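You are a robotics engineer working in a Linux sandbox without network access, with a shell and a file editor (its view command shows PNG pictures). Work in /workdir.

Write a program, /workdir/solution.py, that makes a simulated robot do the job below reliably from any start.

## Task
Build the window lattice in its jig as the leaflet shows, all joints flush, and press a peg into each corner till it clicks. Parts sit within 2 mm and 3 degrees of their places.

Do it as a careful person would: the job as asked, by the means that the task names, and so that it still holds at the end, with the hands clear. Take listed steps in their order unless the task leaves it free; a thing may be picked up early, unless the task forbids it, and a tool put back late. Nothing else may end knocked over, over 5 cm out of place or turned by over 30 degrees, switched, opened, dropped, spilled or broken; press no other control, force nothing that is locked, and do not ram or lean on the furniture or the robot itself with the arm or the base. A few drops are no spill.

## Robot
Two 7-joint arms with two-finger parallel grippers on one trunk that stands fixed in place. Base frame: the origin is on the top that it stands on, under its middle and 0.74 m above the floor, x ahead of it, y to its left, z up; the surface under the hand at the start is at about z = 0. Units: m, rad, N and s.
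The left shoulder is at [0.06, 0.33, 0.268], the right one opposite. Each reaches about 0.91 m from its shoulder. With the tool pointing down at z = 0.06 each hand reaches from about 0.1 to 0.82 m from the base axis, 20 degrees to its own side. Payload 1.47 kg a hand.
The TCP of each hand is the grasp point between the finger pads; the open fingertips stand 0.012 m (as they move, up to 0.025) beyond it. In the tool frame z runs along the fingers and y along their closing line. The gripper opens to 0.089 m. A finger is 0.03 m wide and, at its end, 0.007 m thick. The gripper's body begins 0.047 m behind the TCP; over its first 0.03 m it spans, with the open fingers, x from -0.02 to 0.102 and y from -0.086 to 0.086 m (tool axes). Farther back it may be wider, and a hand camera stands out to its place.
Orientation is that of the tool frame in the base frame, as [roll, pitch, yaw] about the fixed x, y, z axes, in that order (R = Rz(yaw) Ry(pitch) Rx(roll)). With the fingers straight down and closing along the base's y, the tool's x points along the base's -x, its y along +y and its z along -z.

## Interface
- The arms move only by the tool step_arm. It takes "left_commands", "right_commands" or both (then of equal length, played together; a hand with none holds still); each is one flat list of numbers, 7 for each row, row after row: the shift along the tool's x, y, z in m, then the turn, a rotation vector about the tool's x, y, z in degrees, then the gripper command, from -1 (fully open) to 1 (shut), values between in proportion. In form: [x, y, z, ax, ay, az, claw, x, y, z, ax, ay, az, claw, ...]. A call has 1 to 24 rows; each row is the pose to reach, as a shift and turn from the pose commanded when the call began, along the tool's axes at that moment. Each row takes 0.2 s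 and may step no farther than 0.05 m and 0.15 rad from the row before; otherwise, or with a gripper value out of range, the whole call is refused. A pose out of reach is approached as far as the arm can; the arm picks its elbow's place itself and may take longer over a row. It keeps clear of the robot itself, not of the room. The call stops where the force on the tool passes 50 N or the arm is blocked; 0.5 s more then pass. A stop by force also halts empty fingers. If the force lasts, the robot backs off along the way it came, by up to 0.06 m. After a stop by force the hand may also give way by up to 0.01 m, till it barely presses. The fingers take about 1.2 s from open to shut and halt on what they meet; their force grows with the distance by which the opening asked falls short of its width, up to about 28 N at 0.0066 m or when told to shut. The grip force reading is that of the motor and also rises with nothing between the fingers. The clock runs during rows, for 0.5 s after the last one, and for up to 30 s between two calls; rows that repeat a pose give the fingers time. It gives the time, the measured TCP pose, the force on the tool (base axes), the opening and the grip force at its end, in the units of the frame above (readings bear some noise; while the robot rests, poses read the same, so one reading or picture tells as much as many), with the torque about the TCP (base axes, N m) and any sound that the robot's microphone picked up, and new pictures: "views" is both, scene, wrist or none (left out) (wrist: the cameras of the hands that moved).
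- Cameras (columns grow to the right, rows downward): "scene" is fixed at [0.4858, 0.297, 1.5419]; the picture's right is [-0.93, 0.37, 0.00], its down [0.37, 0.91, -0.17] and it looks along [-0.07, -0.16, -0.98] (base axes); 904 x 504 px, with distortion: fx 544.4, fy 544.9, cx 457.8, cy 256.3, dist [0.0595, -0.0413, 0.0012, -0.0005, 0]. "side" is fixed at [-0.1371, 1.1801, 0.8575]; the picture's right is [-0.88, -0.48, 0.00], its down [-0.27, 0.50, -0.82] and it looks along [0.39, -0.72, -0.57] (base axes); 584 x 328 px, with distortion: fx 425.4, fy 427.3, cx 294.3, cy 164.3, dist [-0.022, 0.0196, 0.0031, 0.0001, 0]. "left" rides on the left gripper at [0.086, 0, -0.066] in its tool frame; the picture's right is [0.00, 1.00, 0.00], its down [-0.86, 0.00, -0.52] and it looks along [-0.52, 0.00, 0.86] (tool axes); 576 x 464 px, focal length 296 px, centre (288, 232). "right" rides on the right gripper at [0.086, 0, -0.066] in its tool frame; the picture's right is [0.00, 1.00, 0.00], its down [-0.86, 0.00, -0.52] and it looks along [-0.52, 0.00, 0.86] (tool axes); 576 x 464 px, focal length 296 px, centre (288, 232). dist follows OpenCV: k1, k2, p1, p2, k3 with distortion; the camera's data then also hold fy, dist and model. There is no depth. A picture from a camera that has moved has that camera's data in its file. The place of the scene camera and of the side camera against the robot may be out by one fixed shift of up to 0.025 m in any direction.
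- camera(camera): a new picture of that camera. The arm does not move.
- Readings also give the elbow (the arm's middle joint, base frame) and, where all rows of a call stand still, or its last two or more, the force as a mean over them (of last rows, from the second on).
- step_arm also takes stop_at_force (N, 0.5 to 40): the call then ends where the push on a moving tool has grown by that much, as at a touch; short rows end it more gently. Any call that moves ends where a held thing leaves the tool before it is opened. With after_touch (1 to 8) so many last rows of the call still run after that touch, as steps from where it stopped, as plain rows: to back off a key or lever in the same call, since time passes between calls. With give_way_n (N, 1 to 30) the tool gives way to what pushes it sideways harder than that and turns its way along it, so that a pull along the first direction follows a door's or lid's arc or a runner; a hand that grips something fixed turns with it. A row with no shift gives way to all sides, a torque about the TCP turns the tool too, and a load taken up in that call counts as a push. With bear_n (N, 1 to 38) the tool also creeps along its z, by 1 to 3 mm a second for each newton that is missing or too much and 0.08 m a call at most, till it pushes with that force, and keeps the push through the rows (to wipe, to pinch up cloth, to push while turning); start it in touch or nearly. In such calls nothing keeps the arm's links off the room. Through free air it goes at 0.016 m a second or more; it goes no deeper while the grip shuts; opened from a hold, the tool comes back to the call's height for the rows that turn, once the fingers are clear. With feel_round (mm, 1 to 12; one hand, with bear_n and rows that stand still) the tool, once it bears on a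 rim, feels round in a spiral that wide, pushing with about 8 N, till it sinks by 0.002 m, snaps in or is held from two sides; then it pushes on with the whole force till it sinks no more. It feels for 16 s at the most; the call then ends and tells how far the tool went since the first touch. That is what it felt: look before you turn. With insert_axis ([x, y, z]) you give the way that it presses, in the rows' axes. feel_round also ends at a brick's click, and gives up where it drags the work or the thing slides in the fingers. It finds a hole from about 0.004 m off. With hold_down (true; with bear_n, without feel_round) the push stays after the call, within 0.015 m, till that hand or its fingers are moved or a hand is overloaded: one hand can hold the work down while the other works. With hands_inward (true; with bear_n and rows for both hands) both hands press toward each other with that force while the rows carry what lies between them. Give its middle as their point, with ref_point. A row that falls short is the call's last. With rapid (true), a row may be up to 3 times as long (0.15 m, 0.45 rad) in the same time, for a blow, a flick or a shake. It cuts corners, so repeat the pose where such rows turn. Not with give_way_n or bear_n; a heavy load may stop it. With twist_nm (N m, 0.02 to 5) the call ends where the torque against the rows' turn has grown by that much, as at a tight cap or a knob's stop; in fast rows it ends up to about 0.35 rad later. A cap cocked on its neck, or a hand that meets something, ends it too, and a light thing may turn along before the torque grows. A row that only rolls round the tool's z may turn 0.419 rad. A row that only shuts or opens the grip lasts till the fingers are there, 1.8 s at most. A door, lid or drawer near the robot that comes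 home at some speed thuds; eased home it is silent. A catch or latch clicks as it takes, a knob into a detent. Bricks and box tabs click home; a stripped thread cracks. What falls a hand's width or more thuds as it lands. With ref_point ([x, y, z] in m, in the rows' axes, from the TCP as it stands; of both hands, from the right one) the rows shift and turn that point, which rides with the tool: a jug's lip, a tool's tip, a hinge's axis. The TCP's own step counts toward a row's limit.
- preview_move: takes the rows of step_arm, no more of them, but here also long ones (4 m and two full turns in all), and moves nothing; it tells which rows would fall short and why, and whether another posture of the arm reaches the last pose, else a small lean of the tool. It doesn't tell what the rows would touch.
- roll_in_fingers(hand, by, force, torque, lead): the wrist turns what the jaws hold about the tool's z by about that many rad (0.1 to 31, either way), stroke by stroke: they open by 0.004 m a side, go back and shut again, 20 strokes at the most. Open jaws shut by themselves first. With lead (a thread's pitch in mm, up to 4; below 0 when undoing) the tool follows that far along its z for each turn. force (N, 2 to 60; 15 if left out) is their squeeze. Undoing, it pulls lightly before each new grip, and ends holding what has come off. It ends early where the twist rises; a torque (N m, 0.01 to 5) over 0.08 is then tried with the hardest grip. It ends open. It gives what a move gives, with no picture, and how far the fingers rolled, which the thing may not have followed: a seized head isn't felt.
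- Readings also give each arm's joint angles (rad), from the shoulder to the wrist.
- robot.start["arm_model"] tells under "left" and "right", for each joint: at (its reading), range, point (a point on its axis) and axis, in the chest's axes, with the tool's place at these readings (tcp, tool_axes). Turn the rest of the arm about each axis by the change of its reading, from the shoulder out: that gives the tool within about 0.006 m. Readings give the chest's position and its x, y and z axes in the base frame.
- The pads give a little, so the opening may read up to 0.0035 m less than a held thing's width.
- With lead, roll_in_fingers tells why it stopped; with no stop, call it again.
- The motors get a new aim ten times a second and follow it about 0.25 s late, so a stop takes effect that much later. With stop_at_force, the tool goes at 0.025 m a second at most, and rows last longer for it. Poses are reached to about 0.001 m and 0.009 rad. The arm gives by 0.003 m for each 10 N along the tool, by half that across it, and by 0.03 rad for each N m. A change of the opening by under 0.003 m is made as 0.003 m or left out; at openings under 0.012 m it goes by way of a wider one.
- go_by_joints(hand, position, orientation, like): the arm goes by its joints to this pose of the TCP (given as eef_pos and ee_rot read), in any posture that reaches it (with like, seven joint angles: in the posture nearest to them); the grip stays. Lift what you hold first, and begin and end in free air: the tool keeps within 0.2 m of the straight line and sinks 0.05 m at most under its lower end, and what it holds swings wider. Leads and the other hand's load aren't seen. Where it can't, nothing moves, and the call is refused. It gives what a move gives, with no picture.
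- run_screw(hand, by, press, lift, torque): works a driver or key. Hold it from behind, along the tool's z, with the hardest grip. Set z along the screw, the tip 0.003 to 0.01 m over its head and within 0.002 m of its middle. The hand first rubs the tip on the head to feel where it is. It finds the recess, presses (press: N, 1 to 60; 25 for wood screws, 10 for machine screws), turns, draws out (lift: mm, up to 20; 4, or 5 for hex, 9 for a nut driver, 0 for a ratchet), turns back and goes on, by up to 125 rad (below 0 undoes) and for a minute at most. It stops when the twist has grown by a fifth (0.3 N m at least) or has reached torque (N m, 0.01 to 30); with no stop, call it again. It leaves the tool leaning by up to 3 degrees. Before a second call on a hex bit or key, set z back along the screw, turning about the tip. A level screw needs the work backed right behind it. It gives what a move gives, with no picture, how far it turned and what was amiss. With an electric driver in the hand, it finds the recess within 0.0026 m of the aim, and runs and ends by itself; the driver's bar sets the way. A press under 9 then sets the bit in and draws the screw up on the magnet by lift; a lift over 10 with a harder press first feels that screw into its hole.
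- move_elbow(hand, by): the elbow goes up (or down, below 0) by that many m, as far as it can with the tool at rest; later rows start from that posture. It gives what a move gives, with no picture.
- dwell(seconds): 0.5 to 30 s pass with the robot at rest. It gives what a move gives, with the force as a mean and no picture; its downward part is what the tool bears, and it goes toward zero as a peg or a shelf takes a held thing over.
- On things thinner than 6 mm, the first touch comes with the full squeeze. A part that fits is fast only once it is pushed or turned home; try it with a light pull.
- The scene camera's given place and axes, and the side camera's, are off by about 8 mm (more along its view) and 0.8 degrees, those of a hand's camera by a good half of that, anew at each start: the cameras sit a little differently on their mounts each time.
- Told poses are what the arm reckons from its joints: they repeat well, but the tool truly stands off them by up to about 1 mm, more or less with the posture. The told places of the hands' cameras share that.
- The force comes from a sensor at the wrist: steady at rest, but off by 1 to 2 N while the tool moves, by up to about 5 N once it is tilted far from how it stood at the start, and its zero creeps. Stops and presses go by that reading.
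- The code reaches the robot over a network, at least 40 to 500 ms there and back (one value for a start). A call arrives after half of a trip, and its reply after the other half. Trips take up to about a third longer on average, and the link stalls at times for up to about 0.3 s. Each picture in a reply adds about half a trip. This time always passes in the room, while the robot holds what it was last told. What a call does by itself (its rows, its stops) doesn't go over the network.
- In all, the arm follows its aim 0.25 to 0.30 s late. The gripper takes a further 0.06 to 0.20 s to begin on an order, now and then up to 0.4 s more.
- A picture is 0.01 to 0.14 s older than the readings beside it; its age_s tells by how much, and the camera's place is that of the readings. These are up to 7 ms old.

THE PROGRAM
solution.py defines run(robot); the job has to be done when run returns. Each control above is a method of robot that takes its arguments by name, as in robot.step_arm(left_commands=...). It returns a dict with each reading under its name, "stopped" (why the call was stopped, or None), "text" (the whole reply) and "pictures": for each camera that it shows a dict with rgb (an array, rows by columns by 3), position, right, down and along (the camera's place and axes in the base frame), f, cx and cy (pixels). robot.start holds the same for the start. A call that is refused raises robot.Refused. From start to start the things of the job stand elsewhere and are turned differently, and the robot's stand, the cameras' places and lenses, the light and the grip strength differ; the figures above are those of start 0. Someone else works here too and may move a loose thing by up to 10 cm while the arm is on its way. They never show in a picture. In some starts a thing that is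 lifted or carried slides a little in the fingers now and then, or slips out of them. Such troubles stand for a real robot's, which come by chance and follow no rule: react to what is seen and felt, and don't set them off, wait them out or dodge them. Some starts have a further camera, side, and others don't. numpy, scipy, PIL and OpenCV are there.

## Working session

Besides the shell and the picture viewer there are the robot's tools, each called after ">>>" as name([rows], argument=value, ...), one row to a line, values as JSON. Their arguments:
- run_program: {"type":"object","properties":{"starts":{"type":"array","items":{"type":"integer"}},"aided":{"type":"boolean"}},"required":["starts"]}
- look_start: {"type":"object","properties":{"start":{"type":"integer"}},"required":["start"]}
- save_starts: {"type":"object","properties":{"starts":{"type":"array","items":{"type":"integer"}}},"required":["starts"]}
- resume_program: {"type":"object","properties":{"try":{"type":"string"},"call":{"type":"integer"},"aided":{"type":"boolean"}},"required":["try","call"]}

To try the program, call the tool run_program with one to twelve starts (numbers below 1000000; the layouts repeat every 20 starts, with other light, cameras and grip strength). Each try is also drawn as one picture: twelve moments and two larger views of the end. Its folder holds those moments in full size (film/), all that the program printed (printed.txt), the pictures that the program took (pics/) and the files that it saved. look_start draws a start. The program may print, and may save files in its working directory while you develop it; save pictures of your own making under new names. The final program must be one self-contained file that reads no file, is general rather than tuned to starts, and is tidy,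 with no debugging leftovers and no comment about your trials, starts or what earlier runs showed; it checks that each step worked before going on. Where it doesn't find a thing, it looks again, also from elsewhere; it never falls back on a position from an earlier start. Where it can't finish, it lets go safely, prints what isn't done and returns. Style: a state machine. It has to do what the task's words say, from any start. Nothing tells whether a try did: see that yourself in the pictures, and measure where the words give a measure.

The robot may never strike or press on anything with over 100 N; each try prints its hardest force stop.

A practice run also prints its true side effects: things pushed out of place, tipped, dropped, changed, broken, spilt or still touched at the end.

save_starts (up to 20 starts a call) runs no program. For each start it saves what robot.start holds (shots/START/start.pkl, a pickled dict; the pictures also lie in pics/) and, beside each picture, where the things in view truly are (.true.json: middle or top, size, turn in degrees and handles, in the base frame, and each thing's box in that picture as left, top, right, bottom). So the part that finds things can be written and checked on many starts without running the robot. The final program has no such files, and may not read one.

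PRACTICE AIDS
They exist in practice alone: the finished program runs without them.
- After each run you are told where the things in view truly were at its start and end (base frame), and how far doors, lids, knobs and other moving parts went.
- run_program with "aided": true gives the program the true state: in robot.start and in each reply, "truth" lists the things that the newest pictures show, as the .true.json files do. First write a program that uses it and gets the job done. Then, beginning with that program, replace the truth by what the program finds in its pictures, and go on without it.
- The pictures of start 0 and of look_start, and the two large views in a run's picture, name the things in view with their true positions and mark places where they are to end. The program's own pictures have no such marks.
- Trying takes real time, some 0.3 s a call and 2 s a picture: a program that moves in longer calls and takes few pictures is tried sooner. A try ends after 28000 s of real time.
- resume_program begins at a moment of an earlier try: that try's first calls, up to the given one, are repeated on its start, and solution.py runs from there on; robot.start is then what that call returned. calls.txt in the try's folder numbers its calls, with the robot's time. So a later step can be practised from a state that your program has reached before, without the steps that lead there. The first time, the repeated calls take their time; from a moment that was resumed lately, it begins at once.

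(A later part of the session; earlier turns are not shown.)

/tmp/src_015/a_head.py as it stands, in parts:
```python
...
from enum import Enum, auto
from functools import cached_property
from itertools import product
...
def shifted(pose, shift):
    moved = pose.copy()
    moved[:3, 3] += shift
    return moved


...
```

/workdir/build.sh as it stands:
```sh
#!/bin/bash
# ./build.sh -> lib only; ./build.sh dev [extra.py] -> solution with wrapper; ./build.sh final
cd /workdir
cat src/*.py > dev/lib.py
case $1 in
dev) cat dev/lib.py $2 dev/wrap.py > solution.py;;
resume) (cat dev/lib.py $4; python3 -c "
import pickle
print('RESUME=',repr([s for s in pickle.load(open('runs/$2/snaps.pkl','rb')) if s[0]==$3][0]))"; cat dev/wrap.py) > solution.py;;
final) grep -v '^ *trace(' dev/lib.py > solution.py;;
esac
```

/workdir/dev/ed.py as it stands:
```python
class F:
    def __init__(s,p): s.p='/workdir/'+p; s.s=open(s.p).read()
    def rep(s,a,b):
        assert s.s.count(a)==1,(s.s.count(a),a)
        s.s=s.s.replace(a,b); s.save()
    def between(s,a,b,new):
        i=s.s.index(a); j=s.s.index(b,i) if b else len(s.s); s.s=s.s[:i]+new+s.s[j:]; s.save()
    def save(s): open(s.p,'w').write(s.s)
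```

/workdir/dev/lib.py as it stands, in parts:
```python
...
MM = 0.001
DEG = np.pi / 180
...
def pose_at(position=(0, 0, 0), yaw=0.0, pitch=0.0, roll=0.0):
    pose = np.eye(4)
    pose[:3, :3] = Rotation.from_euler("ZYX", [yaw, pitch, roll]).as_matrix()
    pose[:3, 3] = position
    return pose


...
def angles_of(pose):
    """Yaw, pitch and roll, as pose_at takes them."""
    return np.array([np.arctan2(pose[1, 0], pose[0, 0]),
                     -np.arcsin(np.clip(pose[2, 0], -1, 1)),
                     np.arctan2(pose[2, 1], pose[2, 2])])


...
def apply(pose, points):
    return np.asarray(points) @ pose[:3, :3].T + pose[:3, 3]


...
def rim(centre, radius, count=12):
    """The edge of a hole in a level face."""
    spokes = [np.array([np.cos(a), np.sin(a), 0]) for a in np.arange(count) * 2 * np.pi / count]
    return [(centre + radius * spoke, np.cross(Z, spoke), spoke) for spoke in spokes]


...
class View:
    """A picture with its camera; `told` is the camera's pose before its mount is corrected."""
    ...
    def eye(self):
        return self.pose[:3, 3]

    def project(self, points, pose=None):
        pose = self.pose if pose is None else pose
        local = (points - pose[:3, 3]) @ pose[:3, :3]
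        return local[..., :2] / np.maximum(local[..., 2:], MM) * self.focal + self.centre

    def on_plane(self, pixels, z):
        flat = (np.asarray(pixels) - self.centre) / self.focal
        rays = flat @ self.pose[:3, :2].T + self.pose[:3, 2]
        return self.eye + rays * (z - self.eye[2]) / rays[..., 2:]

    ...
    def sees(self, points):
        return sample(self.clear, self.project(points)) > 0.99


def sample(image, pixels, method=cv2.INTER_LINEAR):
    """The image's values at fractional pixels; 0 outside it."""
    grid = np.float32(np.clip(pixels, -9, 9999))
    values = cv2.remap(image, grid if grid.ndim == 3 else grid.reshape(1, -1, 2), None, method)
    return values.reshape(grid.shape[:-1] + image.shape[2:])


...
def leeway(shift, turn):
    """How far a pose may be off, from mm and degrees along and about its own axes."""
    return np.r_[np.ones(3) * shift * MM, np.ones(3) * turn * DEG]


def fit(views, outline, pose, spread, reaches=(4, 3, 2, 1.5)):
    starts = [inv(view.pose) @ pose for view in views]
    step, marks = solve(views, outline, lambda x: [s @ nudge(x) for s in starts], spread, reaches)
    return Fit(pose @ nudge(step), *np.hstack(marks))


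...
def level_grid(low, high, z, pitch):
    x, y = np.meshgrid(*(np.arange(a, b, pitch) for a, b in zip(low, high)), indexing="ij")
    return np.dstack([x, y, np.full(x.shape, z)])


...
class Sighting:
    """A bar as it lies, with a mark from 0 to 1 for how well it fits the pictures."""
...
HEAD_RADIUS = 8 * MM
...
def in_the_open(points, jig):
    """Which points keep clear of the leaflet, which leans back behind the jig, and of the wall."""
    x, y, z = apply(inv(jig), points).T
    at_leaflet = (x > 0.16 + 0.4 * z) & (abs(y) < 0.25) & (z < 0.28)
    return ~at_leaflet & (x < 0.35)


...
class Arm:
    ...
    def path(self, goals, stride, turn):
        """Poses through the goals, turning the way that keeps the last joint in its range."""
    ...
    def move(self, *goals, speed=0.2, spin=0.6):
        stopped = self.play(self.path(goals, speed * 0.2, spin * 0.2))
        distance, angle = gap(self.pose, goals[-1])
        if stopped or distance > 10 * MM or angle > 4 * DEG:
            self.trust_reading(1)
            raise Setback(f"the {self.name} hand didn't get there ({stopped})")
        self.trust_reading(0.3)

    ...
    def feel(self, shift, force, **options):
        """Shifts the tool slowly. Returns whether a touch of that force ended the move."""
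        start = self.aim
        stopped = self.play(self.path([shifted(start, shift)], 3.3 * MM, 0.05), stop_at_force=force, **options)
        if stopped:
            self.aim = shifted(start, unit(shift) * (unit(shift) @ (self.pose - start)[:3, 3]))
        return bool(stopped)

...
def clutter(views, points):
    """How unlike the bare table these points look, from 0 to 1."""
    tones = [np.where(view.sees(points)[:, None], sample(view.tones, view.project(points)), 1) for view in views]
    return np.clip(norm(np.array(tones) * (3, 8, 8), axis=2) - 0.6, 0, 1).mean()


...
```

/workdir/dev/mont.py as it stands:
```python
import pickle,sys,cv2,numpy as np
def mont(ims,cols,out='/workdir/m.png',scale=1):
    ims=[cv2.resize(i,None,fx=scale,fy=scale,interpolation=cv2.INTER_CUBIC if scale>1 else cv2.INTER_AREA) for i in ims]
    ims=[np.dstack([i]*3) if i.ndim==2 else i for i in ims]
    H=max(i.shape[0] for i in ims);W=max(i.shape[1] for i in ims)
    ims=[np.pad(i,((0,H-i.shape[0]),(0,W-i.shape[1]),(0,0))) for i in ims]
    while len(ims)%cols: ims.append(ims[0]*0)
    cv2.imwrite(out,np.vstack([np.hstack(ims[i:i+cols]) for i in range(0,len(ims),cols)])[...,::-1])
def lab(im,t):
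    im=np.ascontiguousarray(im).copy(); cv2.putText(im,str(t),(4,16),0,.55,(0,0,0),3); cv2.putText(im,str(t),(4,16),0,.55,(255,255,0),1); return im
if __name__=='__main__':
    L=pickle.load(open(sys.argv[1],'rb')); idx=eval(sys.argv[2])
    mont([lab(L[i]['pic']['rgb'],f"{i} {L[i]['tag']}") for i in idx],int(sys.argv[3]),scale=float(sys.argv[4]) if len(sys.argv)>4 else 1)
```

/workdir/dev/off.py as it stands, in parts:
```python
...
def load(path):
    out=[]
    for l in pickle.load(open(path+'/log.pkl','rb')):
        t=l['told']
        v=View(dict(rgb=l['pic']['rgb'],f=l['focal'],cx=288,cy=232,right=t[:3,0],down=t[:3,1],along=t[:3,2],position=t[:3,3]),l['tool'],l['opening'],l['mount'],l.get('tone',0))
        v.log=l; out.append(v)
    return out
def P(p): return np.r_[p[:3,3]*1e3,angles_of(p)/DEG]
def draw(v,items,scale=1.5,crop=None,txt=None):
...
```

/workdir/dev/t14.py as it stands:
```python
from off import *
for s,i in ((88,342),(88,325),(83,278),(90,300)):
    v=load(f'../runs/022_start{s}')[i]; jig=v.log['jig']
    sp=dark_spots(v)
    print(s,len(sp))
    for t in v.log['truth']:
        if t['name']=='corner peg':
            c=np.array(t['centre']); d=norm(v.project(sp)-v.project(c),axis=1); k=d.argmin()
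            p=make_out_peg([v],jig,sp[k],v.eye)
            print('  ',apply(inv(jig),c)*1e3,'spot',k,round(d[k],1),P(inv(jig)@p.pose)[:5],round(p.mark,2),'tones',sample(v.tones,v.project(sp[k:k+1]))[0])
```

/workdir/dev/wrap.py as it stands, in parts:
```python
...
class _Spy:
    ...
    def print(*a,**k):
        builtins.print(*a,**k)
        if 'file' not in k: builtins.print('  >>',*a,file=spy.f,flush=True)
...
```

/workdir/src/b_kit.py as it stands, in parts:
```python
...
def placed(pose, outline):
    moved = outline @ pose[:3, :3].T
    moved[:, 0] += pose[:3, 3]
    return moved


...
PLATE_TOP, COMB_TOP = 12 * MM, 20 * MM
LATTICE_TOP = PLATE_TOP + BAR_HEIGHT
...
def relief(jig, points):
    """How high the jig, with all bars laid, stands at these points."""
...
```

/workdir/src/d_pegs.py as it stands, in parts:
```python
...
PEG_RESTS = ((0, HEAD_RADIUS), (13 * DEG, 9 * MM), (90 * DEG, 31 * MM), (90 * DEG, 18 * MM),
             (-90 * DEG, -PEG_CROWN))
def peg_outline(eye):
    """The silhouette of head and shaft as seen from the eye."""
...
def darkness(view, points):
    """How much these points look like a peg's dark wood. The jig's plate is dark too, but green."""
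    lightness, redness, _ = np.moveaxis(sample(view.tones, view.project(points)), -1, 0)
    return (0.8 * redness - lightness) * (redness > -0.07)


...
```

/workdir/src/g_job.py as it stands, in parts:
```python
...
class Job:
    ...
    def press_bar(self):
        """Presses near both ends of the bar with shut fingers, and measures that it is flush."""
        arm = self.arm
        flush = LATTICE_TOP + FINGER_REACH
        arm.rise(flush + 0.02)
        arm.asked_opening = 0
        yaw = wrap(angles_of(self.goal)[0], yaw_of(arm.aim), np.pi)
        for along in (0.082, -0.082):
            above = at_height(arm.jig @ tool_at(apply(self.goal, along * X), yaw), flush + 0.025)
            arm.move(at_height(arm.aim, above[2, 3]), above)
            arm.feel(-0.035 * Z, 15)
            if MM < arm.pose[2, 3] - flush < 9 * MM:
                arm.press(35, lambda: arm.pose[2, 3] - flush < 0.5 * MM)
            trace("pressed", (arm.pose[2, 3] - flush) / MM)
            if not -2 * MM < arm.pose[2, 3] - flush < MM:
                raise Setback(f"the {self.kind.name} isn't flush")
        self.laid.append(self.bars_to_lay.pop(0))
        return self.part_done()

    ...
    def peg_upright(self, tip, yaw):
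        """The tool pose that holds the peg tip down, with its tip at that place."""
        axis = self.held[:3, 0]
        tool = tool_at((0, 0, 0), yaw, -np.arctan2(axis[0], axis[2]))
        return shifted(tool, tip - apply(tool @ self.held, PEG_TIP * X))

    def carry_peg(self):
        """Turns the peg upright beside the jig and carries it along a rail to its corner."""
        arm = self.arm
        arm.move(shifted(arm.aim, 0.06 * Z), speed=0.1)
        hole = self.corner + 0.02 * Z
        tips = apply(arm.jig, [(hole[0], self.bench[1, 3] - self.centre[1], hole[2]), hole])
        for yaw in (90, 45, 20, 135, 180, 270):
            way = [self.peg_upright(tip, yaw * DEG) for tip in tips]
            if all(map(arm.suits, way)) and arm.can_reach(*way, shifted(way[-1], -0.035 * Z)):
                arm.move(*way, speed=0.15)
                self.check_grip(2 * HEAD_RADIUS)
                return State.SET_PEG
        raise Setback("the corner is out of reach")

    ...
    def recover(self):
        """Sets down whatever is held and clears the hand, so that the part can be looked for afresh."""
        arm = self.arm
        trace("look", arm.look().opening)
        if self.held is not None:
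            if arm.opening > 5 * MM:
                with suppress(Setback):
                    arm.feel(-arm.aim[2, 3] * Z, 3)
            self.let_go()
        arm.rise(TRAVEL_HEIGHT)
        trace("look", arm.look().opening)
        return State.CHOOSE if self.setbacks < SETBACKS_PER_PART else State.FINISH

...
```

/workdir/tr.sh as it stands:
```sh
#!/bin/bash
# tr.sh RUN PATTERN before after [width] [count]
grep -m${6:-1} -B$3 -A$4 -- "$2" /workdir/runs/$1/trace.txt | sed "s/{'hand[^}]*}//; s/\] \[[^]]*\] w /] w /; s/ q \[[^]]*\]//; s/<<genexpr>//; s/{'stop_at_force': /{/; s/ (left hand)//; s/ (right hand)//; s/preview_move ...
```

```bash
cd /workdir
grep "survey<find_peg camera\|\.\. survey\|\.\. peg \|>>" runs/023_start110/trace.txt | grep -A32 -m4 "survey<find_peg" | sed 's/\.[0-9][0-9]* / /g' | head -0; grep "survey<find_peg camera\|\.\. survey\|\.\. peg \|>>" runs/023_start110/trace.txt | sed -n '/survey<find_peg/,$p' | head -36 | cut -c1-190; python3 - <<'EOF'
import sys; sys.path.insert(0,'/workdir/dev')
from off import *
vs=load('runs/023_start110')
c=[i for i,v in enumerate(vs) if 'survey<find_peg' in v.log['tag']]
print(c[:12])
mont([draw(vs[i],[],3,((0.418,0.347,0.008),190),str(i)) for i in (c[0],c[3],c[4])],3)
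EOF
```

```text
447 look<survey<find_peg camera left view 66
  .. survey [268.38 383.59   8.  ] 0.94 [163.79 297.88   8.  ] 0.92 [419.92 392.96   8.  ] 0.89 [403.56 398.     7.98] 0.73 [  4.43 -20.96   9.54] 0.63 [409.3  348.88   7.99] 0.61
  .. peg [419.71 391.92   8.31] [151.43  -0.1   -0.  ] 0.94
  .. peg [432.84 100.02   7.91] [-89.68   0.02   0.  ] 0.95
514 look<survey<find_peg camera left view 75
  .. survey [268.25 383.75   8.  ] 0.94 [163.45 297.84   8.  ] 0.91 [131.97 655.8    7.87] 0.66 [408.99 348.75   9.03] 0.63 [269.69 579.15  18.07] 0.53 [379.09 283.54   8.92] 0.51
  .. peg [268.75 382.74   8.16] [115.43  -0.04  -0.  ] 0.95
  .. peg [432.47 100.76   7.92] [-89.57   0.02   0.  ] 0.96
580 look<survey<find_peg camera left view 84
  .. survey [163.98 297.64   8.  ] 0.93 [309.07 494.03   8.22] 0.77 [408.91 349.06   7.99] 0.65 [132.59 654.93   7.98] 0.57 [272.53 567.31  31.01] 0.56 [  3.24 -19.27   9.07] 0.56
  .. peg [163.96 297.05   7.87] [84.25  0.04  0.  ] 0.95
  .. peg [432.6  100.72   7.9 ] [-90.33   0.03   0.  ] 0.95
647 look<survey<find_peg camera left view 93
  .. survey [310.21 494.29   8.  ] 0.73 [  1.67 -21.82   9.29] 0.64 [132.67 657.08   8.51] 0.63 [411.15 347.69   8.34] 0.60 [267.64 590.68   7.81] 0.58 [442.88 293.66   8.01] 0.49
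651 look<survey<find_peg camera left view 94
  .. survey [180.06 503.34   8.68] 0.61 [353.73 325.17   7.98] 0.57 [410.06 349.2    9.59] 0.57 [307.19 319.28   8.53] 0.56 [438.27 324.     8.  ] 0.55 [113.88 379.02   9.7 ] 0.52
655 look<survey<find_peg camera left view 95
  .. survey [306.13 290.14   8.64] 0.74 [439.79 290.17   8.44] 0.71 [364.55 -29.82  43.02] 0.60 [407.48 -32.53  42.  ] 0.56 [423.02 -41.55  42.86] 0.55 [ 451.43 -229.34   42.  ] 0.54
659 look<survey<find_peg camera left view 96
  .. survey [410.01 349.87   7.99] 0.60 [132.62 654.88   8.24] 0.57 [196.47 649.68   7.98] 0.56 [268.41 587.02   9.15] 0.55 [435.94 285.36   8.  ] 0.51 [417.89 283.09   9.46] 0.50
663 look<survey<find_peg camera left view 97
  .. survey [181.38 500.97   8.  ] 0.66 [413.5  355.48   8.83] 0.59 [307.24 319.02   8.5 ] 0.57 [312.83 538.99  31.07] 0.57 [352.97 324.93   8.  ] 0.56 [439.65 318.52   7.77] 0.56
  .. peg [185.01 497.25   9.7 ] [100.13  12.99   0.02] 0.37
674 look<survey<find_peg camera left view 100
  .. survey [306.51 290.07   8.94] 0.71 [439.93 290.42   8.43] 0.70 [381.56 -38.71  29.86] 0.56 [ 451.12 -230.17   42.  ] 0.54 [407.84 -41.75  42.88] 0.53 [423.88 -18.54  41.99] 0.52
  .. peg [439.03 292.75   8.42] [132.32  12.98   0.27] 0.27
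  .. peg [306.17 293.21   8.41] [49.09 13.03  0.05] 0.25
  >> FIND_PEG: no peg was found
694 look<survey<find_peg camera left view 107
  .. survey [305.95 289.58   9.09] 0.72 [439.44 290.51   8.28] 0.70 [380.9  -30.51  42.69] 0.60 [ 451.15 -229.07   42.61] 0.60 [409.18 -38.26  29.94] 0.56 [425.8  -38.83  29.87] 0.55
  .. peg [440.68 291.2    8.06] [-166.88   -0.01   -0.  ] 0.26
  .. peg [306.12 281.43   7.98] [14.37  0.01 -0.  ] 0.25
712 look<survey<find_peg camera left view 112
  .. survey [309.44 494.92   8.03] 0.72 [293.28 495.26   8.  ] 0.69 [408.7  348.5    9.23] 0.65 [208.05 494.26   7.99] 0.63 [280.85 494.61   8.  ] 0.61 [268.26 591.06   8.02] 0.56
716 look<survey<find_peg camera left view 113
  .. survey [186.2  497.37  17.92] 0.68 [411.04 349.85   7.99] 0.60 [194.71 758.86   8.02] 0.58 [314.31 539.57  30.92] 0.56 [307.01 318.52   7.99] 0.55 [349.55 324.98   8.  ] 0.53
[66, 75, 84, 93, 94, 95, 96, 97, 100, 107, 112, 113]
```

View /workdir/m.png

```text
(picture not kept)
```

```bash
cd /workdir && grep "\.\. peg \[4[012]" runs/023_start110/trace.txt | grep " 3[45][0-9]\.[0-9]* " | head -5; cd dev && cat > t16.py <<'EOF'
from off import *
# collect views with true loose pegs
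cases=[]
for run in sorted(glob.glob('../runs/01[58]_*')+glob.glob('../runs/02[23]_*')):
    vs=[v for v in load(run) if 'survey<find_peg' in v.log['tag'] or 'examine_peg<find_peg' in v.log['tag']][:16]
    for v in vs:
        heads=[]
        for t in v.log['truth'] or []:
            if t['name']=='corner peg' and t['centre'][2]<0.012:
                a=t['yaw']*DEG; h=np.array(t['centre'])-0.009*np.array([np.cos(a),np.sin(a),0])
                if v.sees(np.array(rim(h,0.025))[:,0]).all(): heads.append(h)
        if heads:
            l=dict(v.log); cases.append((run[8:],l,heads))
pickle.dump(cases,open('/tmp/pegcases.pkl','wb')); print(len(cases),sum(len(c[2]) for c in cases))
EOF
python3 t16.py; cat > t17.py <<'EOF'
from off import *
def mk(l):
    t=l['told']; v=View(dict(rgb=l['pic']['rgb'],f=l['focal'],cx=288,cy=232,right=t[:3,0],down=t[:3,1],along=t[:3,2],position=t[:3,3]),l['tool'],l['opening'],l['mount'],l.get('tone',0)); v.log=l; return v
cases=[(r,mk(l),h) for r,l,h in pickle.load(open('/tmp/pegcases.pkl','rb'))]
def spots(view,wr,inner,outer,cap,win,blur):
    pitch, radius = 2 * MM, view.eye[2]
    middle = view.on_plane(view.centre, 0)[:2]
    grid = level_grid(middle - radius, middle + radius, HEAD_RADIUS, pitch)
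    L,R,_=np.moveaxis(sample(view.tones, view.project(grid)), -1, 0)
    dark = np.where(view.sees(grid), np.minimum((wr*R-L)*(R>-0.07), cap), 0.2)
    def around(distance):
        steps = np.round(np.array(rim((0, 0, 0), distance / pitch))[:, 0, :2]).astype(int)
        return np.sort([np.roll(dark, step, (0, 1)) for step in steps], axis=0)
    c=np.minimum(dark if not blur else cv2.blur(dark,(blur,blur)), around(5 * MM)[inner])
    score = cv2.GaussianBlur(c - around(15 * MM)[outer], (0, 0), 0.7)
    tops = (score > 0.1) & (score == cv2.dilate(score, np.ones((win, win), np.uint8)))
    o=np.argsort(-score[tops]); return grid[tops][o],score[tops][o]
if __name__=='__main__':
  for par in eval(sys.argv[1]):
    D=[];K=[];S=[];N=[]
    for r,v,heads in cases:
        if 'survey' not in v.log['tag']: continue
        sp,sc=spots(v,*par); N.append(len(sp))
        for h in heads:
            d=norm(sp-h,axis=1); k=d.argmin(); D.append(d[k]); K.append(k); S.append(sc[k])
    D=np.array(D)*1e3;K=np.array(K);S=np.array(S); ok=D<6
    print(par,len(D),'miss',(~ok).sum(),'d>4',(D>4).sum(),'rank max',K[ok].max(),'mean',K[ok].mean().round(1),'score',np.percentile(S[ok],[0,2,10,50]),'n',np.mean(N).round(),flush=True)
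EOF
python3 t17.py "[(0.8,2,7,0.7,13,0),(0.8,4,6,0.7,13,5),(2,2,7,0.9,13,0),(2,4,6,0.9,13,5),(3,4,6,1.1,13,5),(2,3,7,0.9,9,5),(2,4,7,0.9,9,7),(3,3,7,1.1,9,7)]"
```

```text
  .. peg [409.92 349.05   7.92] [-9.03  0.01 -0.  ] 0.53
  .. peg [412.94 354.08   9.04] [-47.69  13.     0.02] 0.54
  .. peg [410.1  348.91   8.03] [-11.16   0.01   0.  ] 0.5
  .. peg [412.76 355.08   8.2 ] [-31.03  -0.06   0.  ] 0.59
  .. peg [411.45 348.79   9.02] [-0.47 13.01  0.14] 0.51
440 771
(0.8, 2, 7, 0.7, 13, 0) 375 miss 85 d>4 143 rank max 19 mean 6.2 score [0.23 0.31 0.38 0.5 ] n 51.0
(0.8, 4, 6, 0.7, 13, 5) 375 miss 62 d>4 121 rank max 70 mean 12.3 score [0.18 0.3  0.43 0.56] n 99.0
(2, 2, 7, 0.9, 13, 0) 375 miss 69 d>4 124 rank max 18 mean 3.8 score [0.33 0.4  0.47 0.62] n 58.0
(2, 4, 6, 0.9, 13, 5) 375 miss 53 d>4 101 rank max 45 mean 10.2 score [0.3  0.44 0.58 0.72] n 105.0
(3, 4, 6, 1.1, 13, 5) 375 miss 45 d>4 86 rank max 36 mean 9.4 score [0.45 0.57 0.69 0.86] n 111.0
(2, 3, 7, 0.9, 9, 5) 375 miss 53 d>4 93 rank max 49 mean 6.8 score [0.24 0.41 0.53 0.66] n 94.0
(2, 4, 7, 0.9, 9, 7) 375 miss 48 d>4 71 rank max 47 mean 4.4 score [0.22 0.36 0.51 0.64] n 96.0
(3, 3, 7, 1.1, 9, 7) 375 miss 42 d>4 70 rank max 20 mean 3.1 score [0.38 0.43 0.59 0.76] n 93.0
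```

```bash
cd /workdir && cat > /tmp/e7.py <<'EOF'
import sys; sys.path.insert(0,'/workdir/dev')
from ed import F
f=F('src/b_kit.py')
f.between("def rim(","def placed",'''def ring(radius, count=12):
    """Points on a level circle round the origin."""
    angles = np.arange(count) * 2 * np.pi / count
    return radius * np.c_[np.cos(angles), np.sin(angles), np.zeros(count)]


def rim(centre, radius):
    """The edge of a hole in a level face."""
    return [(centre + radius * spoke, np.cross(Z, spoke), spoke) for spoke in ring(1)]


''')
f=F('src/d_pegs.py')
f.between("def darkness(",None,'''def darkness(view, points):
    """How much these points look like a peg's dark wood. The jig's plate is dark too, but green."""
    lightness, redness, _ = np.moveaxis(sample(view.tones, view.project(points)), -1, 0)
    return (WR * redness - lightness) * (redness > -0.07)


def dark_spots(view):
    """Places that look like a peg, best first."""
    pitch, radius = 2 * MM, view.eye[2]
    middle = view.on_plane(view.centre, 0)[:2]
    grid = level_grid(middle - radius, middle + radius, HEAD_RADIUS, pitch)
    dark = np.where(view.sees(grid), np.minimum(darkness(view, grid), CAP), 0.2)

    def around(distance):
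        steps = np.round(ring(distance / pitch)[:, :2]).astype(int)
        return np.sort([np.roll(dark, step, (0, 1)) for step in steps], axis=0)

    core = np.minimum(cv2.blur(dark, (7, 7)), around(5 * MM)[3])
    score = cv2.GaussianBlur(core - around(15 * MM)[7], (0, 0), 0.7)
    tops = (score > 0.1) & (score == cv2.dilate(score, np.ones((11, 11), np.uint8)))
    return grid[tops][np.argsort(-score[tops])][:60]


def peg_shapes(view, near):
    """Head places and yaws near a point at which the shape of a lying peg stands out, best first."""
    shaft = np.linspace(9 * MM * X, 23 * MM * X, 8)
    inside = np.r_[ring(5 * MM), shaft]
    outside = np.r_[ring(12 * MM)[2:-1], shaft[2:] + 8 * MM * Y, shaft[2:] - 8 * MM * Y]
    heads = level_grid(near[:2] - 0.02, near[:2] + 0.02, near[2], 2 * MM).reshape(-1, 1, 3)
    shapes = []
    for yaw in np.arange(0, 360, 15) * DEG:
        core, border = (np.minimum(darkness(view, heads + apply(pose_at(yaw=yaw), points)), CAP).mean(1)
                        for points in (inside, outside))
        shapes.append((max(core - border), heads[np.argmax(core - border), 0], yaw))
    return [shape[1:] for shape in sorted(shapes, key=lambda shape: -shape[0])]


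def peg_mark(view, pose):
    """The share of the silhouette at which a peg's dark wood stands out from what is around it."""
    points, _, inward = placed(pose, peg_outline(apply(inv(pose), view.eye))).transpose(1, 0, 2)
    inside, outside = (darkness(view, points + d * inward) for d in (2 * MM, -2.5 * MM))
    return np.sum((inside > TH) & (inside > outside + TD) & view.sees(points)) / (len(points) + 3)


def make_out_peg(views, jig, spot, eye):
    """The best fit of a peg that was seen at that spot from the eye."""
    pegs = [Sighting(None, pose_at(spot), 0)]
    for ground, (pitch, z) in product((0, PLATE_TOP, COMB_TOP, LATTICE_TOP), PEG_RESTS):
        near = eye + (spot - eye) * (ground + z - eye[2]) / (spot[2] - eye[2])
        if ground not in relief(jig, near + ring(0.01)):
            continue
        upright = abs(pitch) > 1
        spread = leeway((1, 4, 4), 0.5) if upright else leeway((4, 4, 0.3), (0.1, 0.5, 20))
        for head, yaw in [(near, 0)] if upright else peg_shapes(views[-1], near)[:3]:
            pose = fit(views, peg_outline, pose_at(head, yaw, pitch), spread, (6, 4, 2, 1.5)).pose
            result = fit(views, peg_outline, pose_at(pose[:3, 3], angles_of(pose)[0], pitch), spread, [1.5])
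            mark = np.mean([peg_mark(view, result.pose) for view in views])
            if relief(jig, result.pose[:3, 3] + ring(6 * MM)).max() == ground:
                pegs.append(Sighting(None, result.pose, (2 * mark + result.support) / 3))
    return max(pegs, key=lambda peg: peg.mark)

''')
EOF
python3 /tmp/e7.py; cd dev; cat > t18.py <<'EOF'
from t17 import *
for par in eval(sys.argv[1]):
    lib.WR,lib.CAP,lib.TH,lib.TD=par
    T=[];Fa=[];t0=time.time();bad=[];K=[]
    sv=[c for c in cases if 'survey' in c[1].log['tag']][::int(sys.argv[2])]
    for r,v,heads in sv:
        jig=v.log['jig']
        pegs=[make_out_peg([v],jig,s,v.eye) for s in dark_spots(v) if s[0]>0 and in_the_open(s,jig) and not relief(jig,s)]
        allp=np.array([t['centre'] for t in v.log['truth'] if t['name']=='corner peg'])
        for h in heads:
            m=max([(p.mark,k) for k,p in enumerate(pegs) if norm(p.pose[:3,3]-h)<0.007]+[(0,0)]); T.append(m[0]); K.append(m[1])
            if m[0]<0.8: bad.append((r,v.log['tag'][:4],(h*1e3).round().tolist(),round(float(m[0]),2)))
        Fa.append(max([p.mark for p in pegs if norm(allp-p.pose[:3,3],axis=1).min()>0.03]+[0]))
    print(par,len(T),'true',np.percentile(T,[0,2,10,50]),'false',np.percentile(Fa,[50,90,100]),'rank',max(K),'s/view',round((time.time()-t0)/len(sv),1),bad[:6],flush=True)
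EOF
(OMP_NUM_THREADS=1 python3 t18.py "[(0.8,0.7,0.25,0.15)]" 3 & OMP_NUM_THREADS=1 python3 t18.py "[(2.5,1.0,0.4,0.25)]" 3; wait)
```

```text
Shell command timed out.
Tool interaction exceeded 880.0 seconds.
```

```bash

```

```text
(no output)
```

```bash
cd /workdir; free -m; ps aux --sort=-rss | head -4 | cut -c1-150; ls -la /tmp/pegcases.pkl; grep -c "def peg_shapes" src/d_pegs.py; df -h /workdir | tail -1
```

```text
               total        used        free      shared  buff/cache   available
Mem:            3984         276        3797          13          68        3708
Swap:              0           0           0
USER       PID %CPU %MEM    VSZ   RSS TTY      STAT START   TIME COMMAND
root         1  0.4  0.3  64936 12720 ?        S<Ll 05:22   2:25 /process_api --firecracker-init --addr 0.0.0.0:2024 --max-ws-buffer-size 32768 --bloc
agent     7465  0.0  0.1   5392  4252 ?        Ss   14:11   0:00 bash /dev/fd/3
-rw-r--r-- 1 agent agent 354114296 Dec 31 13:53 /tmp/pegcases.pkl
1
/dev/vda        252G   12G   71G  14% /
```

```bash
cd /workdir; cd dev; sed -i "s/^cases=.*/cases=pickle.load(open('\/tmp\/pegcases.pkl','rb'))/" t17.py; sed -i "s/c\[1\].log\['tag'\]/c[1]['tag']/; s/        jig=v.log\['jig'\]/        v=mk(v); jig=v.log['jig']/" t18.py; OMP_NUM_THREADS=1 timeout 450 python3 t18.py "[(0.8,0.7,0.25,0.15),(2.5,1.0,0.4,0.25)]" 4
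```

```text
(0.8, 0.7, 0.25, 0.15) 93 true [0.   0.   0.83 0.91] false [0.69 0.74 0.77] rank 20 s/view 3.5 [('015_start8', '541 ', [430.0, 261.0, 8.0], 0.0), ('018_start78', '545 ', [285.0, 126.0, 8.0], 0.0), ('022_start83', '650 ', [528.0, 108.0, 8.0], 0.0), ('022_start86', '603 ', [513.0, 226.0, 7.0], 0.0), ('022_start87', '636 ', [540.0, 156.0, 7.0], 0.0), ('022_start88', '613 ', [469.0, 434.0, 8.0], 0.0)]
(2.5, 1.0, 0.4, 0.25) 93 true [0.   0.   0.83 0.91] false [0.66 0.7  0.72] rank 14 s/view 2.7 [('015_start1', '478 ', [139.0, 195.0, 8.0], 0.74), ('015_start8', '541 ', [430.0, 261.0, 8.0], 0.0), ('018_start78', '545 ', [285.0, 126.0, 8.0], 0.0), ('022_start83', '650 ', [528.0, 108.0, 8.0], 0.0), ('022_start86', '603 ', [513.0, 226.0, 7.0], 0.0), ('022_start87', '636 ', [540.0, 156.0, 7.0], 0.0)]
```

```bash
cd /workdir/dev; cat > t19.py <<'EOF'
from t17 import *
lib.WR,lib.CAP,lib.TH,lib.TD=2.5,1.0,0.4,0.25
ims=[]; T=[]
for r,l,heads in cases:
    if 'survey' not in l['tag']: continue
    v=mk(l); jig=l['jig']; sp=dark_spots(v)
    for h in heads:
        near=[(k,s) for k,s in enumerate(sp) if norm(s-h)<0.022]
        pegs=[make_out_peg([v],jig,s,v.eye) for k,s in near]
        m=max([p.mark for p in pegs if norm(p.pose[:3,3]-h)<0.007]+[0]); T.append(m)
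        if m<0.8 or not in_the_open(h,jig):
            ims.append(draw(v,[np.array([s for k,s in near]).reshape(-1,3)],2.5,(h,80),f"{r[-3:]} {m:.2f} {max([p.mark for p in pegs]+[0]):.2f}"))
print(len(T),len(ims)); mont(ims[:32],8)
EOF
OMP_NUM_THREADS=1 timeout 450 python3 t19.py
```

```text
375 50
```

View /workdir/m.png

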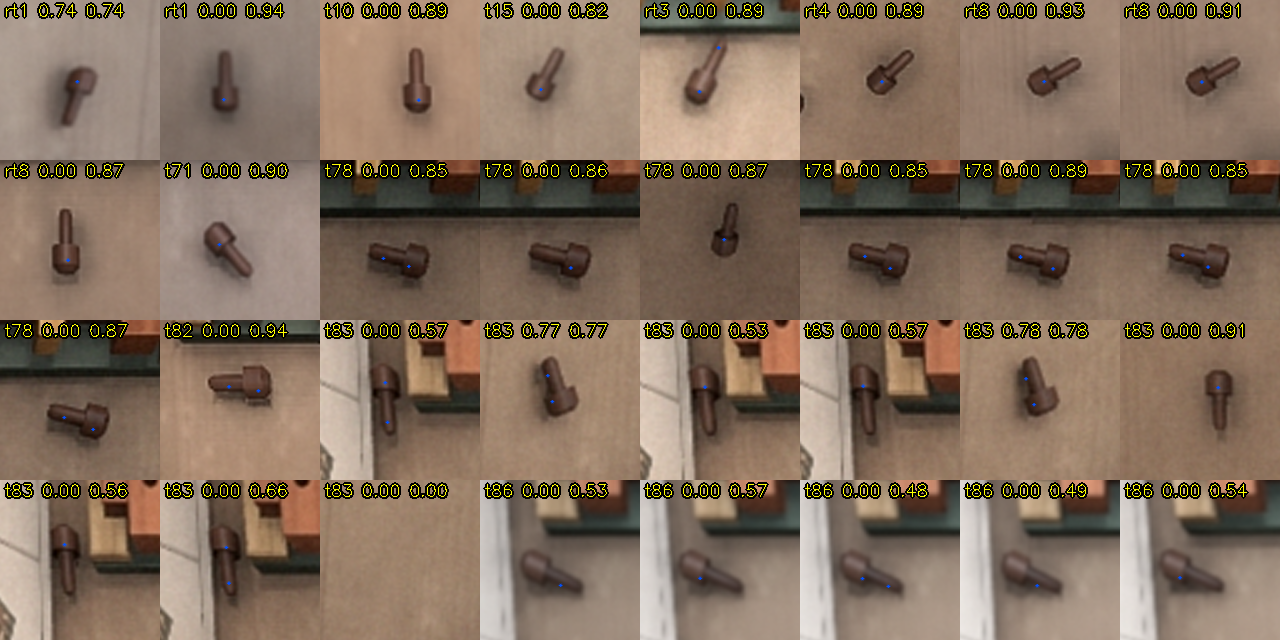

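```bash
cd /workdir/dev; python3 - <<'EOF'
from ed import F
f=F('src/d_pegs.py')
f.rep("return (WR * redness - lightness) * (redness > -0.07)","return np.maximum(WR * redness - lightness, 0) * (redness > -0.07)")
EOF
cat > t20.py <<'EOF'
from t17 import *
for par in eval(sys.argv[1]):
  lib.WR,lib.CAP,lib.TH,lib.TD=par
  T={True:[],False:[]}
  for r,l,heads in cases:
    v=mk(l); jig=l['jig']; sp=dark_spots(v)
    for h in heads:
        pegs=[make_out_peg([v],jig,s,v.eye) for s in sp if norm(s-h)<0.025][:3]
        T['survey' in l['tag']].append((round(float(max([p.mark for p in pegs]+[0])),2),r[-3:]))
  for k in T: print(par,k,len(T[k]),np.percentile([t[0] for t in T[k]],[2,10,50]),sorted(T[k])[:12],flush=True)
EOF
OMP_NUM_THREADS=1 timeout 550 python3 t20.py "[(2.5,1.0,0.35,0.2)]"
```

```text
(2.5, 1.0, 0.35, 0.2) True 375 [0.61 0.86 0.91] [(0.0, 't83'), (0.53, 't83'), (0.55, 't86'), (0.56, 't86'), (0.58, 't83'), (0.58, 't86'), (0.59, 't86'), (0.6, 't83'), (0.62, 't83'), (0.64, 't86'), (0.68, 't83'), (0.83, '116')]
(2.5, 1.0, 0.35, 0.2) False 396 [0.87 0.91 0.95] [(0.5, '102'), (0.59, '102'), (0.68, 't78'), (0.73, '110'), (0.76, '102'), (0.83, 't15'), (0.84, 't78'), (0.85, 't73'), (0.87, 't86'), (0.87, 't87'), (0.88, '104'), (0.88, '109')]
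```

```bash
cd /workdir/dev; python3 - <<'EOF'
from ed import F
f=F('src/d_pegs.py')
f.rep("WR * redness","2.5 * redness")
f.rep("np.minimum(darkness(view, grid), CAP)","np.minimum(darkness(view, grid), 1)")
f.rep("points)), CAP)","points)), 1)")
f.rep("(inside > TH) & (inside > outside + TD)","(inside > 0.35) & (inside > outside + 0.2)")
f.rep("spread, (6, 4, 2, 1.5)).pose","spread, (6 if upright else 3, 3, 2)).pose")
EOF
OMP_NUM_THREADS=1 timeout 550 python3 t20.py "[(2.5,1.0,0.35,0.2)]"; timeout 100 python3 t14.py | cut -c1-110 | head -10
```

```text
(2.5, 1.0, 0.35, 0.2) True 375 [0.63 0.86 0.91] [(0.0, 't83'), (0.56, 't86'), (0.59, 't83'), (0.59, 't86'), (0.59, 't86'), (0.6, 't86'), (0.61, 't83'), (0.63, 't83'), (0.64, 't83'), (0.77, 't83'), (0.83, 'rt7'), (0.83, 'rt7')]
(2.5, 1.0, 0.35, 0.2) False 396 [0.75 0.88 0.95] [(0.53, '102'), (0.59, '102'), (0.63, 't78'), (0.67, 't78'), (0.67, 't87'), (0.67, 't90'), (0.72, '110'), (0.74, 't73'), (0.75, 't10'), (0.76, '102'), (0.77, 't73'), (0.77, 't86')]
88 60
   [-111.43  -66.93   42.04] spot 50 8.9 [ -98.95  -64.65   51.99 -177.4    89.91] 0.62 tones [-0.84  0.34  0.
   [-113.46 -108.92   31.01] spot 41 15.1 [-104.41 -100.91   42.    -70.72    0.04] 0.55 tones [0.04 0.31 0.16
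   [104.62  46.98  41.9 ] spot 51 7.1 [102.61  38.86  42.21  86.46  12.97] 0.72 tones [-0.56  0.23  0.03]
   [ 110.54 -109.02   30.8 ] spot 55 16.0 [ 94.91 -96.06  43.39 167.56  12.94] 0.61 tones [-1.19  0.34  0.19]
88 60
   [-111.43  -66.93   42.04] spot 13 33.1 [-95.25 -87.6   42.01 -10.18   0.06] 0.62 tones [-1.13  0.32  0.2 ]
   [-113.46 -108.92   31.01] spot 52 18.1 [-104.3  -105.78   42.01  -82.78    0.05] 0.54 tones [-0.04  0.32  0
   [104.62  46.98  41.9 ] spot 56 6.7 [102.32  39.66  41.89  87.63  -0.03] 0.7 tones [-0.79  0.28  0.05]
   [ 110.54 -109.02   30.8 ] spot 16 27.6 [ 92.82 -94.59  43.83  73.32  12.93] 0.57 tones [-1.46  0.39  0.21]
```

```bash
cd /workdir; ./tr.sh 023_start104 "corner is out of" 6 0 200; ./tr.sh 023_start104 "PICK_BAR: the left hand fell" 5 0 290; grep -B5 "PRESS_BAR: the right hand fell" runs/023_start109/trace.txt | sed 's/ F \[.*q \(\[[^]]*\]\)/ \1/' | cut -c1-260;  ./tr.sh 023_start102 "LAY_OUT_PEG: the left hand fell" 3 0 290
```

```text
  .. STATE CARRY_PEG @577
578 myplay<move<carry_peg l 933.8 [228.7, 331.3, 112.6] [-90.0, 30.2, 0.0] F [0.8, -0.2, 0.4] w 0.016 27.8  
579 can_reach<carry_peg  left hand would fall short: row 2, 3, 4, 5, 6, 7, 8, 9, 10, 11, 12 (row 2: joint 2, 4 at its end (1 is at the shoulder); short by 0.012 m and 0.279 rad; another posture of the
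580 can_reach<carry_peg  left hand would fall short: row 2, 3, 4, 5, 6, 7, 8, 9, 10, 11, 12, 13 (row 2: joint 2, 4 at its end (1 is at the shoulder); short by 0.01 m and 0.279 rad; another posture of 
581 can_reach<carry_peg  left hand would fall short: row 7, 8 (row 7: the arm would meet the other arm; short by 0.045 m and 0.0 rad; no clear posture reaches the last pose from here; it does with the
582 can_reach<carry_peg  left hand would fall short: row 5, 6, 7 (row 5: the arm would meet the other arm; short by 0.008 m and 0.0 rad; no clear posture reaches the last pose from here; it does with 
  >> CARRY_PEG: the corner is out of reach
218 myplay<move<approach<pick_bar l 328.0 [245.2, 245.1, 119.9] [-178.0, 0.1, -0.0] F [0.8, 0.1, -0.2] w 0.0208 0.1  
219 myplay<feel<pick_bar l 332.6 [245.6, 245.1, 54.3] [-178.0, 0.1, -0.0] F [0.4, -0.1, 0.2] w 0.0208 0.0 {4} 
220 look<pick_bar camera left view 34
  .. check [-0.72  0.11 -0.03 -0.   -0.23 -0.09] 0.99
221 myplay<feel<pick_bar l 334.4 [246.0, 245.2, 44.8] [-178.0, 0.1, 0.1] F [0.4, -0.2, 0.1] w 0.0208 0.0 {4} left hand out of reach, approached as far as the arm can: row 5 (row 5: the arm would meet the robot's body; short by 0.005 m and 0.0 rad)
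  >> PICK_BAR: the left hand fell short
286 myplay<grip<let_go<seat_bar r 500.8 [211.0, -6.2, 46.0] [-90.2, -0.1, -0.2] [2.7, -0.5, -1.6, 2.6, -0.8, 0.7, 0.1]  
  .. STATE PRESS_BAR @286
287 myplay<move<rise<press_bar r 502.1 [211.4, -5.6, 78.9] [-90.2, -0.1, -0.2] [2.5, -0.5, -1.4, 2.6, -0.7, 0.8, 0.1]  
288 myplay<move<press_bar r 503.8 [212.2, 101.9, 83.2] [-90.1, -0.2, -0.1] [3.1, -1.0, -1.7, 2.2, -1.1, 1.2, 0.4]  
289 myplay<feel<press_bar r 506.5 [213.5, 101.8, 58.4] [-90.4, 0.2, 0.0] [3.1, -1.4, -1.5, 2.2, -1.4, 1.5, 0.5] {'stop_at_force': 15} right hand out of reach, approached as far as the arm can: row 10 (row 10: joint 1 at its end (1 is at the shoulder); short by
  >> PRESS_BAR: the right hand fell short
587 myplay<settle<take_peg<lay_out_peg l 1022.0 [176.7, 313.5, 71.6] [-53.9, 57.0, 0.1] F [-0.4, -0.5, -0.7] w 0.0235 0.0  
588 myplay<settle<take_peg<lay_out_peg l 1023.7 [176.5, 313.6, 72.6] [-53.9, 57.0, 0.1] F [-0.3, -0.6, -0.9] w 0.0235 0.1  
589 myplay<feel<take_peg<lay_out_peg l 1024.8 [176.6, 313.4, 71.5] [-53.9, 57.0, 0.1] F [-0.3, -0.4, -0.8] w 0.0235 0.1 {4} left hand out of reach, approached as far as the arm can: row 2 (row 2: the arm would meet the robot's body; short by 0.005 m and 0.0 rad)
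  >> LAY_OUT_PEG: the left hand fell short
```

```bash
cd /workdir/dev; python3 - <<'EOF'
from ed import F
f=F('src/d_pegs.py')
f.rep("spread, (6 if upright else 3, 3, 2)).pose","spread, (6, 4, 2, 1.5)).pose")
f.rep("2.5 * redness - lightness","2.5 * np.minimum(redness, 0.13) - lightness")
f=F('src/g_job.py')
f.between("        for yaw in (90, 45, 20, 135, 180, 270):","                arm.move(*way, speed=0.15)",'''        checks = arm.can_reach, partial(arm.approach, opening=0)
        for gets_there, yaw in product(checks, (90, 45, 20, 135, 180, 270)):
            way = [self.peg_upright(tip, yaw * DEG) for tip in tips]
            if all(map(arm.suits, way)) and gets_there(*way, shifted(way[-1], -0.035 * Z)):
''')
f.rep('''            arm.feel(-0.035 * Z, 15)
''','''            with suppress(Setback):
                arm.feel(-0.035 * Z, 15)
''')
F('src/a_head.py').rep("import cached_property","import cached_property, partial")
EOF
cat > t21.py <<'EOF'
from off import *
vs=[v for v in load('../runs/023_start104') if 'survey<find_peg' in v.log['tag']][-9:]
c=np.array([0.068,0.034,0.008]); ims=[]
for v in vs:
    sp=dark_spots(v); d=norm(sp-c,axis=1); k=d.argmin(); p=make_out_peg([v],v.log['jig'],sp[k],v.eye)
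    print(v.eye,k,round(d[k]*1e3),P(p.pose)[:4],round(p.mark,2)); ims.append(draw(v,[sp],2,(c,100),''))
mont(ims[-6:],6)
EOF
OMP_NUM_THREADS=1 timeout 300 python3 t20.py "[(2.5,1.0,0.35,0.2)]"; timeout 100 python3 t14.py | cut -c1-100 | head -10; timeout 100 python3 t21.py
```

```text
(2.5, 1.0, 0.35, 0.2) True 375 [0.61 0.86 0.91] [(0.0, 't83'), (0.53, 't83'), (0.55, 't86'), (0.56, 't86'), (0.58, 't83'), (0.58, 't86'), (0.59, 't86'), (0.6, 't83'), (0.62, 't83'), (0.64, 't86'), (0.68, 't83'), (0.83, '116')]
(2.5, 1.0, 0.35, 0.2) False 396 [0.85 0.91 0.95] [(0.48, '102'), (0.59, '102'), (0.73, '110'), (0.76, '102'), (0.83, 't15'), (0.84, '109'), (0.84, 't73'), (0.84, 't78'), (0.85, 't73'), (0.85, 't87'), (0.86, '102'), (0.86, 't10')]
88 60
   [-111.43  -66.93   42.04] spot 33 7.3 [-102.78  -57.9    44.78  -72.68   13.04] 0.64 tones [-0.57
   [-113.46 -108.92   31.01] spot 32 2.1 [-110.65 -108.21   41.83   -4.24  -89.92] 0.64 tones [-0.66
   [104.62  46.98  41.9 ] spot 28 7.4 [102.46  38.62  42.26  86.27  12.97] 0.69 tones [-0.64  0.28  
   [ 110.54 -109.02   30.8 ] spot 34 3.4 [ 112.07 -108.73   41.7   -37.47  -89.9 ] 0.71 tones [-0.62
88 60
   [-111.43  -66.93   42.04] spot 34 8.3 [-105.06  -58.99   42.03  -88.94    0.04] 0.62 tones [-0.82
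   [-113.46 -108.92   31.01] spot 33 3.2 [-110.71 -108.44   41.88  -31.87  -89.91] 0.64 tones [-0.8 
   [104.62  46.98  41.9 ] spot 26 6.7 [102.78  38.55  42.43  86.56  12.97] 0.63 tones [-0.79  0.28  
   [ 110.54 -109.02   30.8 ] spot 37 3.1 [ 109.08 -103.67   51.84  135.37   89.91] 0.72 tones [-0.63
[0.35 0.4  0.45] 30 264 [ 127.32  300.11   10.61 -145.28] 0.16
[ 0.35 -0.08  0.45] 8 6 [63.88 26.89  8.56 69.29] 0.87
[ 0.38 -0.08  0.45] 12 7 [64.67 26.99  9.04 71.92] 0.86
[0.38 0.25 0.45] 15 8 [63.16 27.02  8.01 61.41] 0.83
[0.38 0.4  0.45] 37 265 [137.23 302.35  30.78 139.55] 0.15
[ 0.38 -0.08  0.45] 8 8 [63.24 27.23  8.   61.02] 0.86
[0.38 0.25 0.45] 16 9 [62.89 27.19  8.   60.82] 0.82
[0.38 0.4  0.45] 39 265 [ 122.02  296.      7.99 -139.77] 0.17
[ 0.38 -0.08  0.45] 7 8 [63.58 27.45  8.01 60.59] 0.86
```

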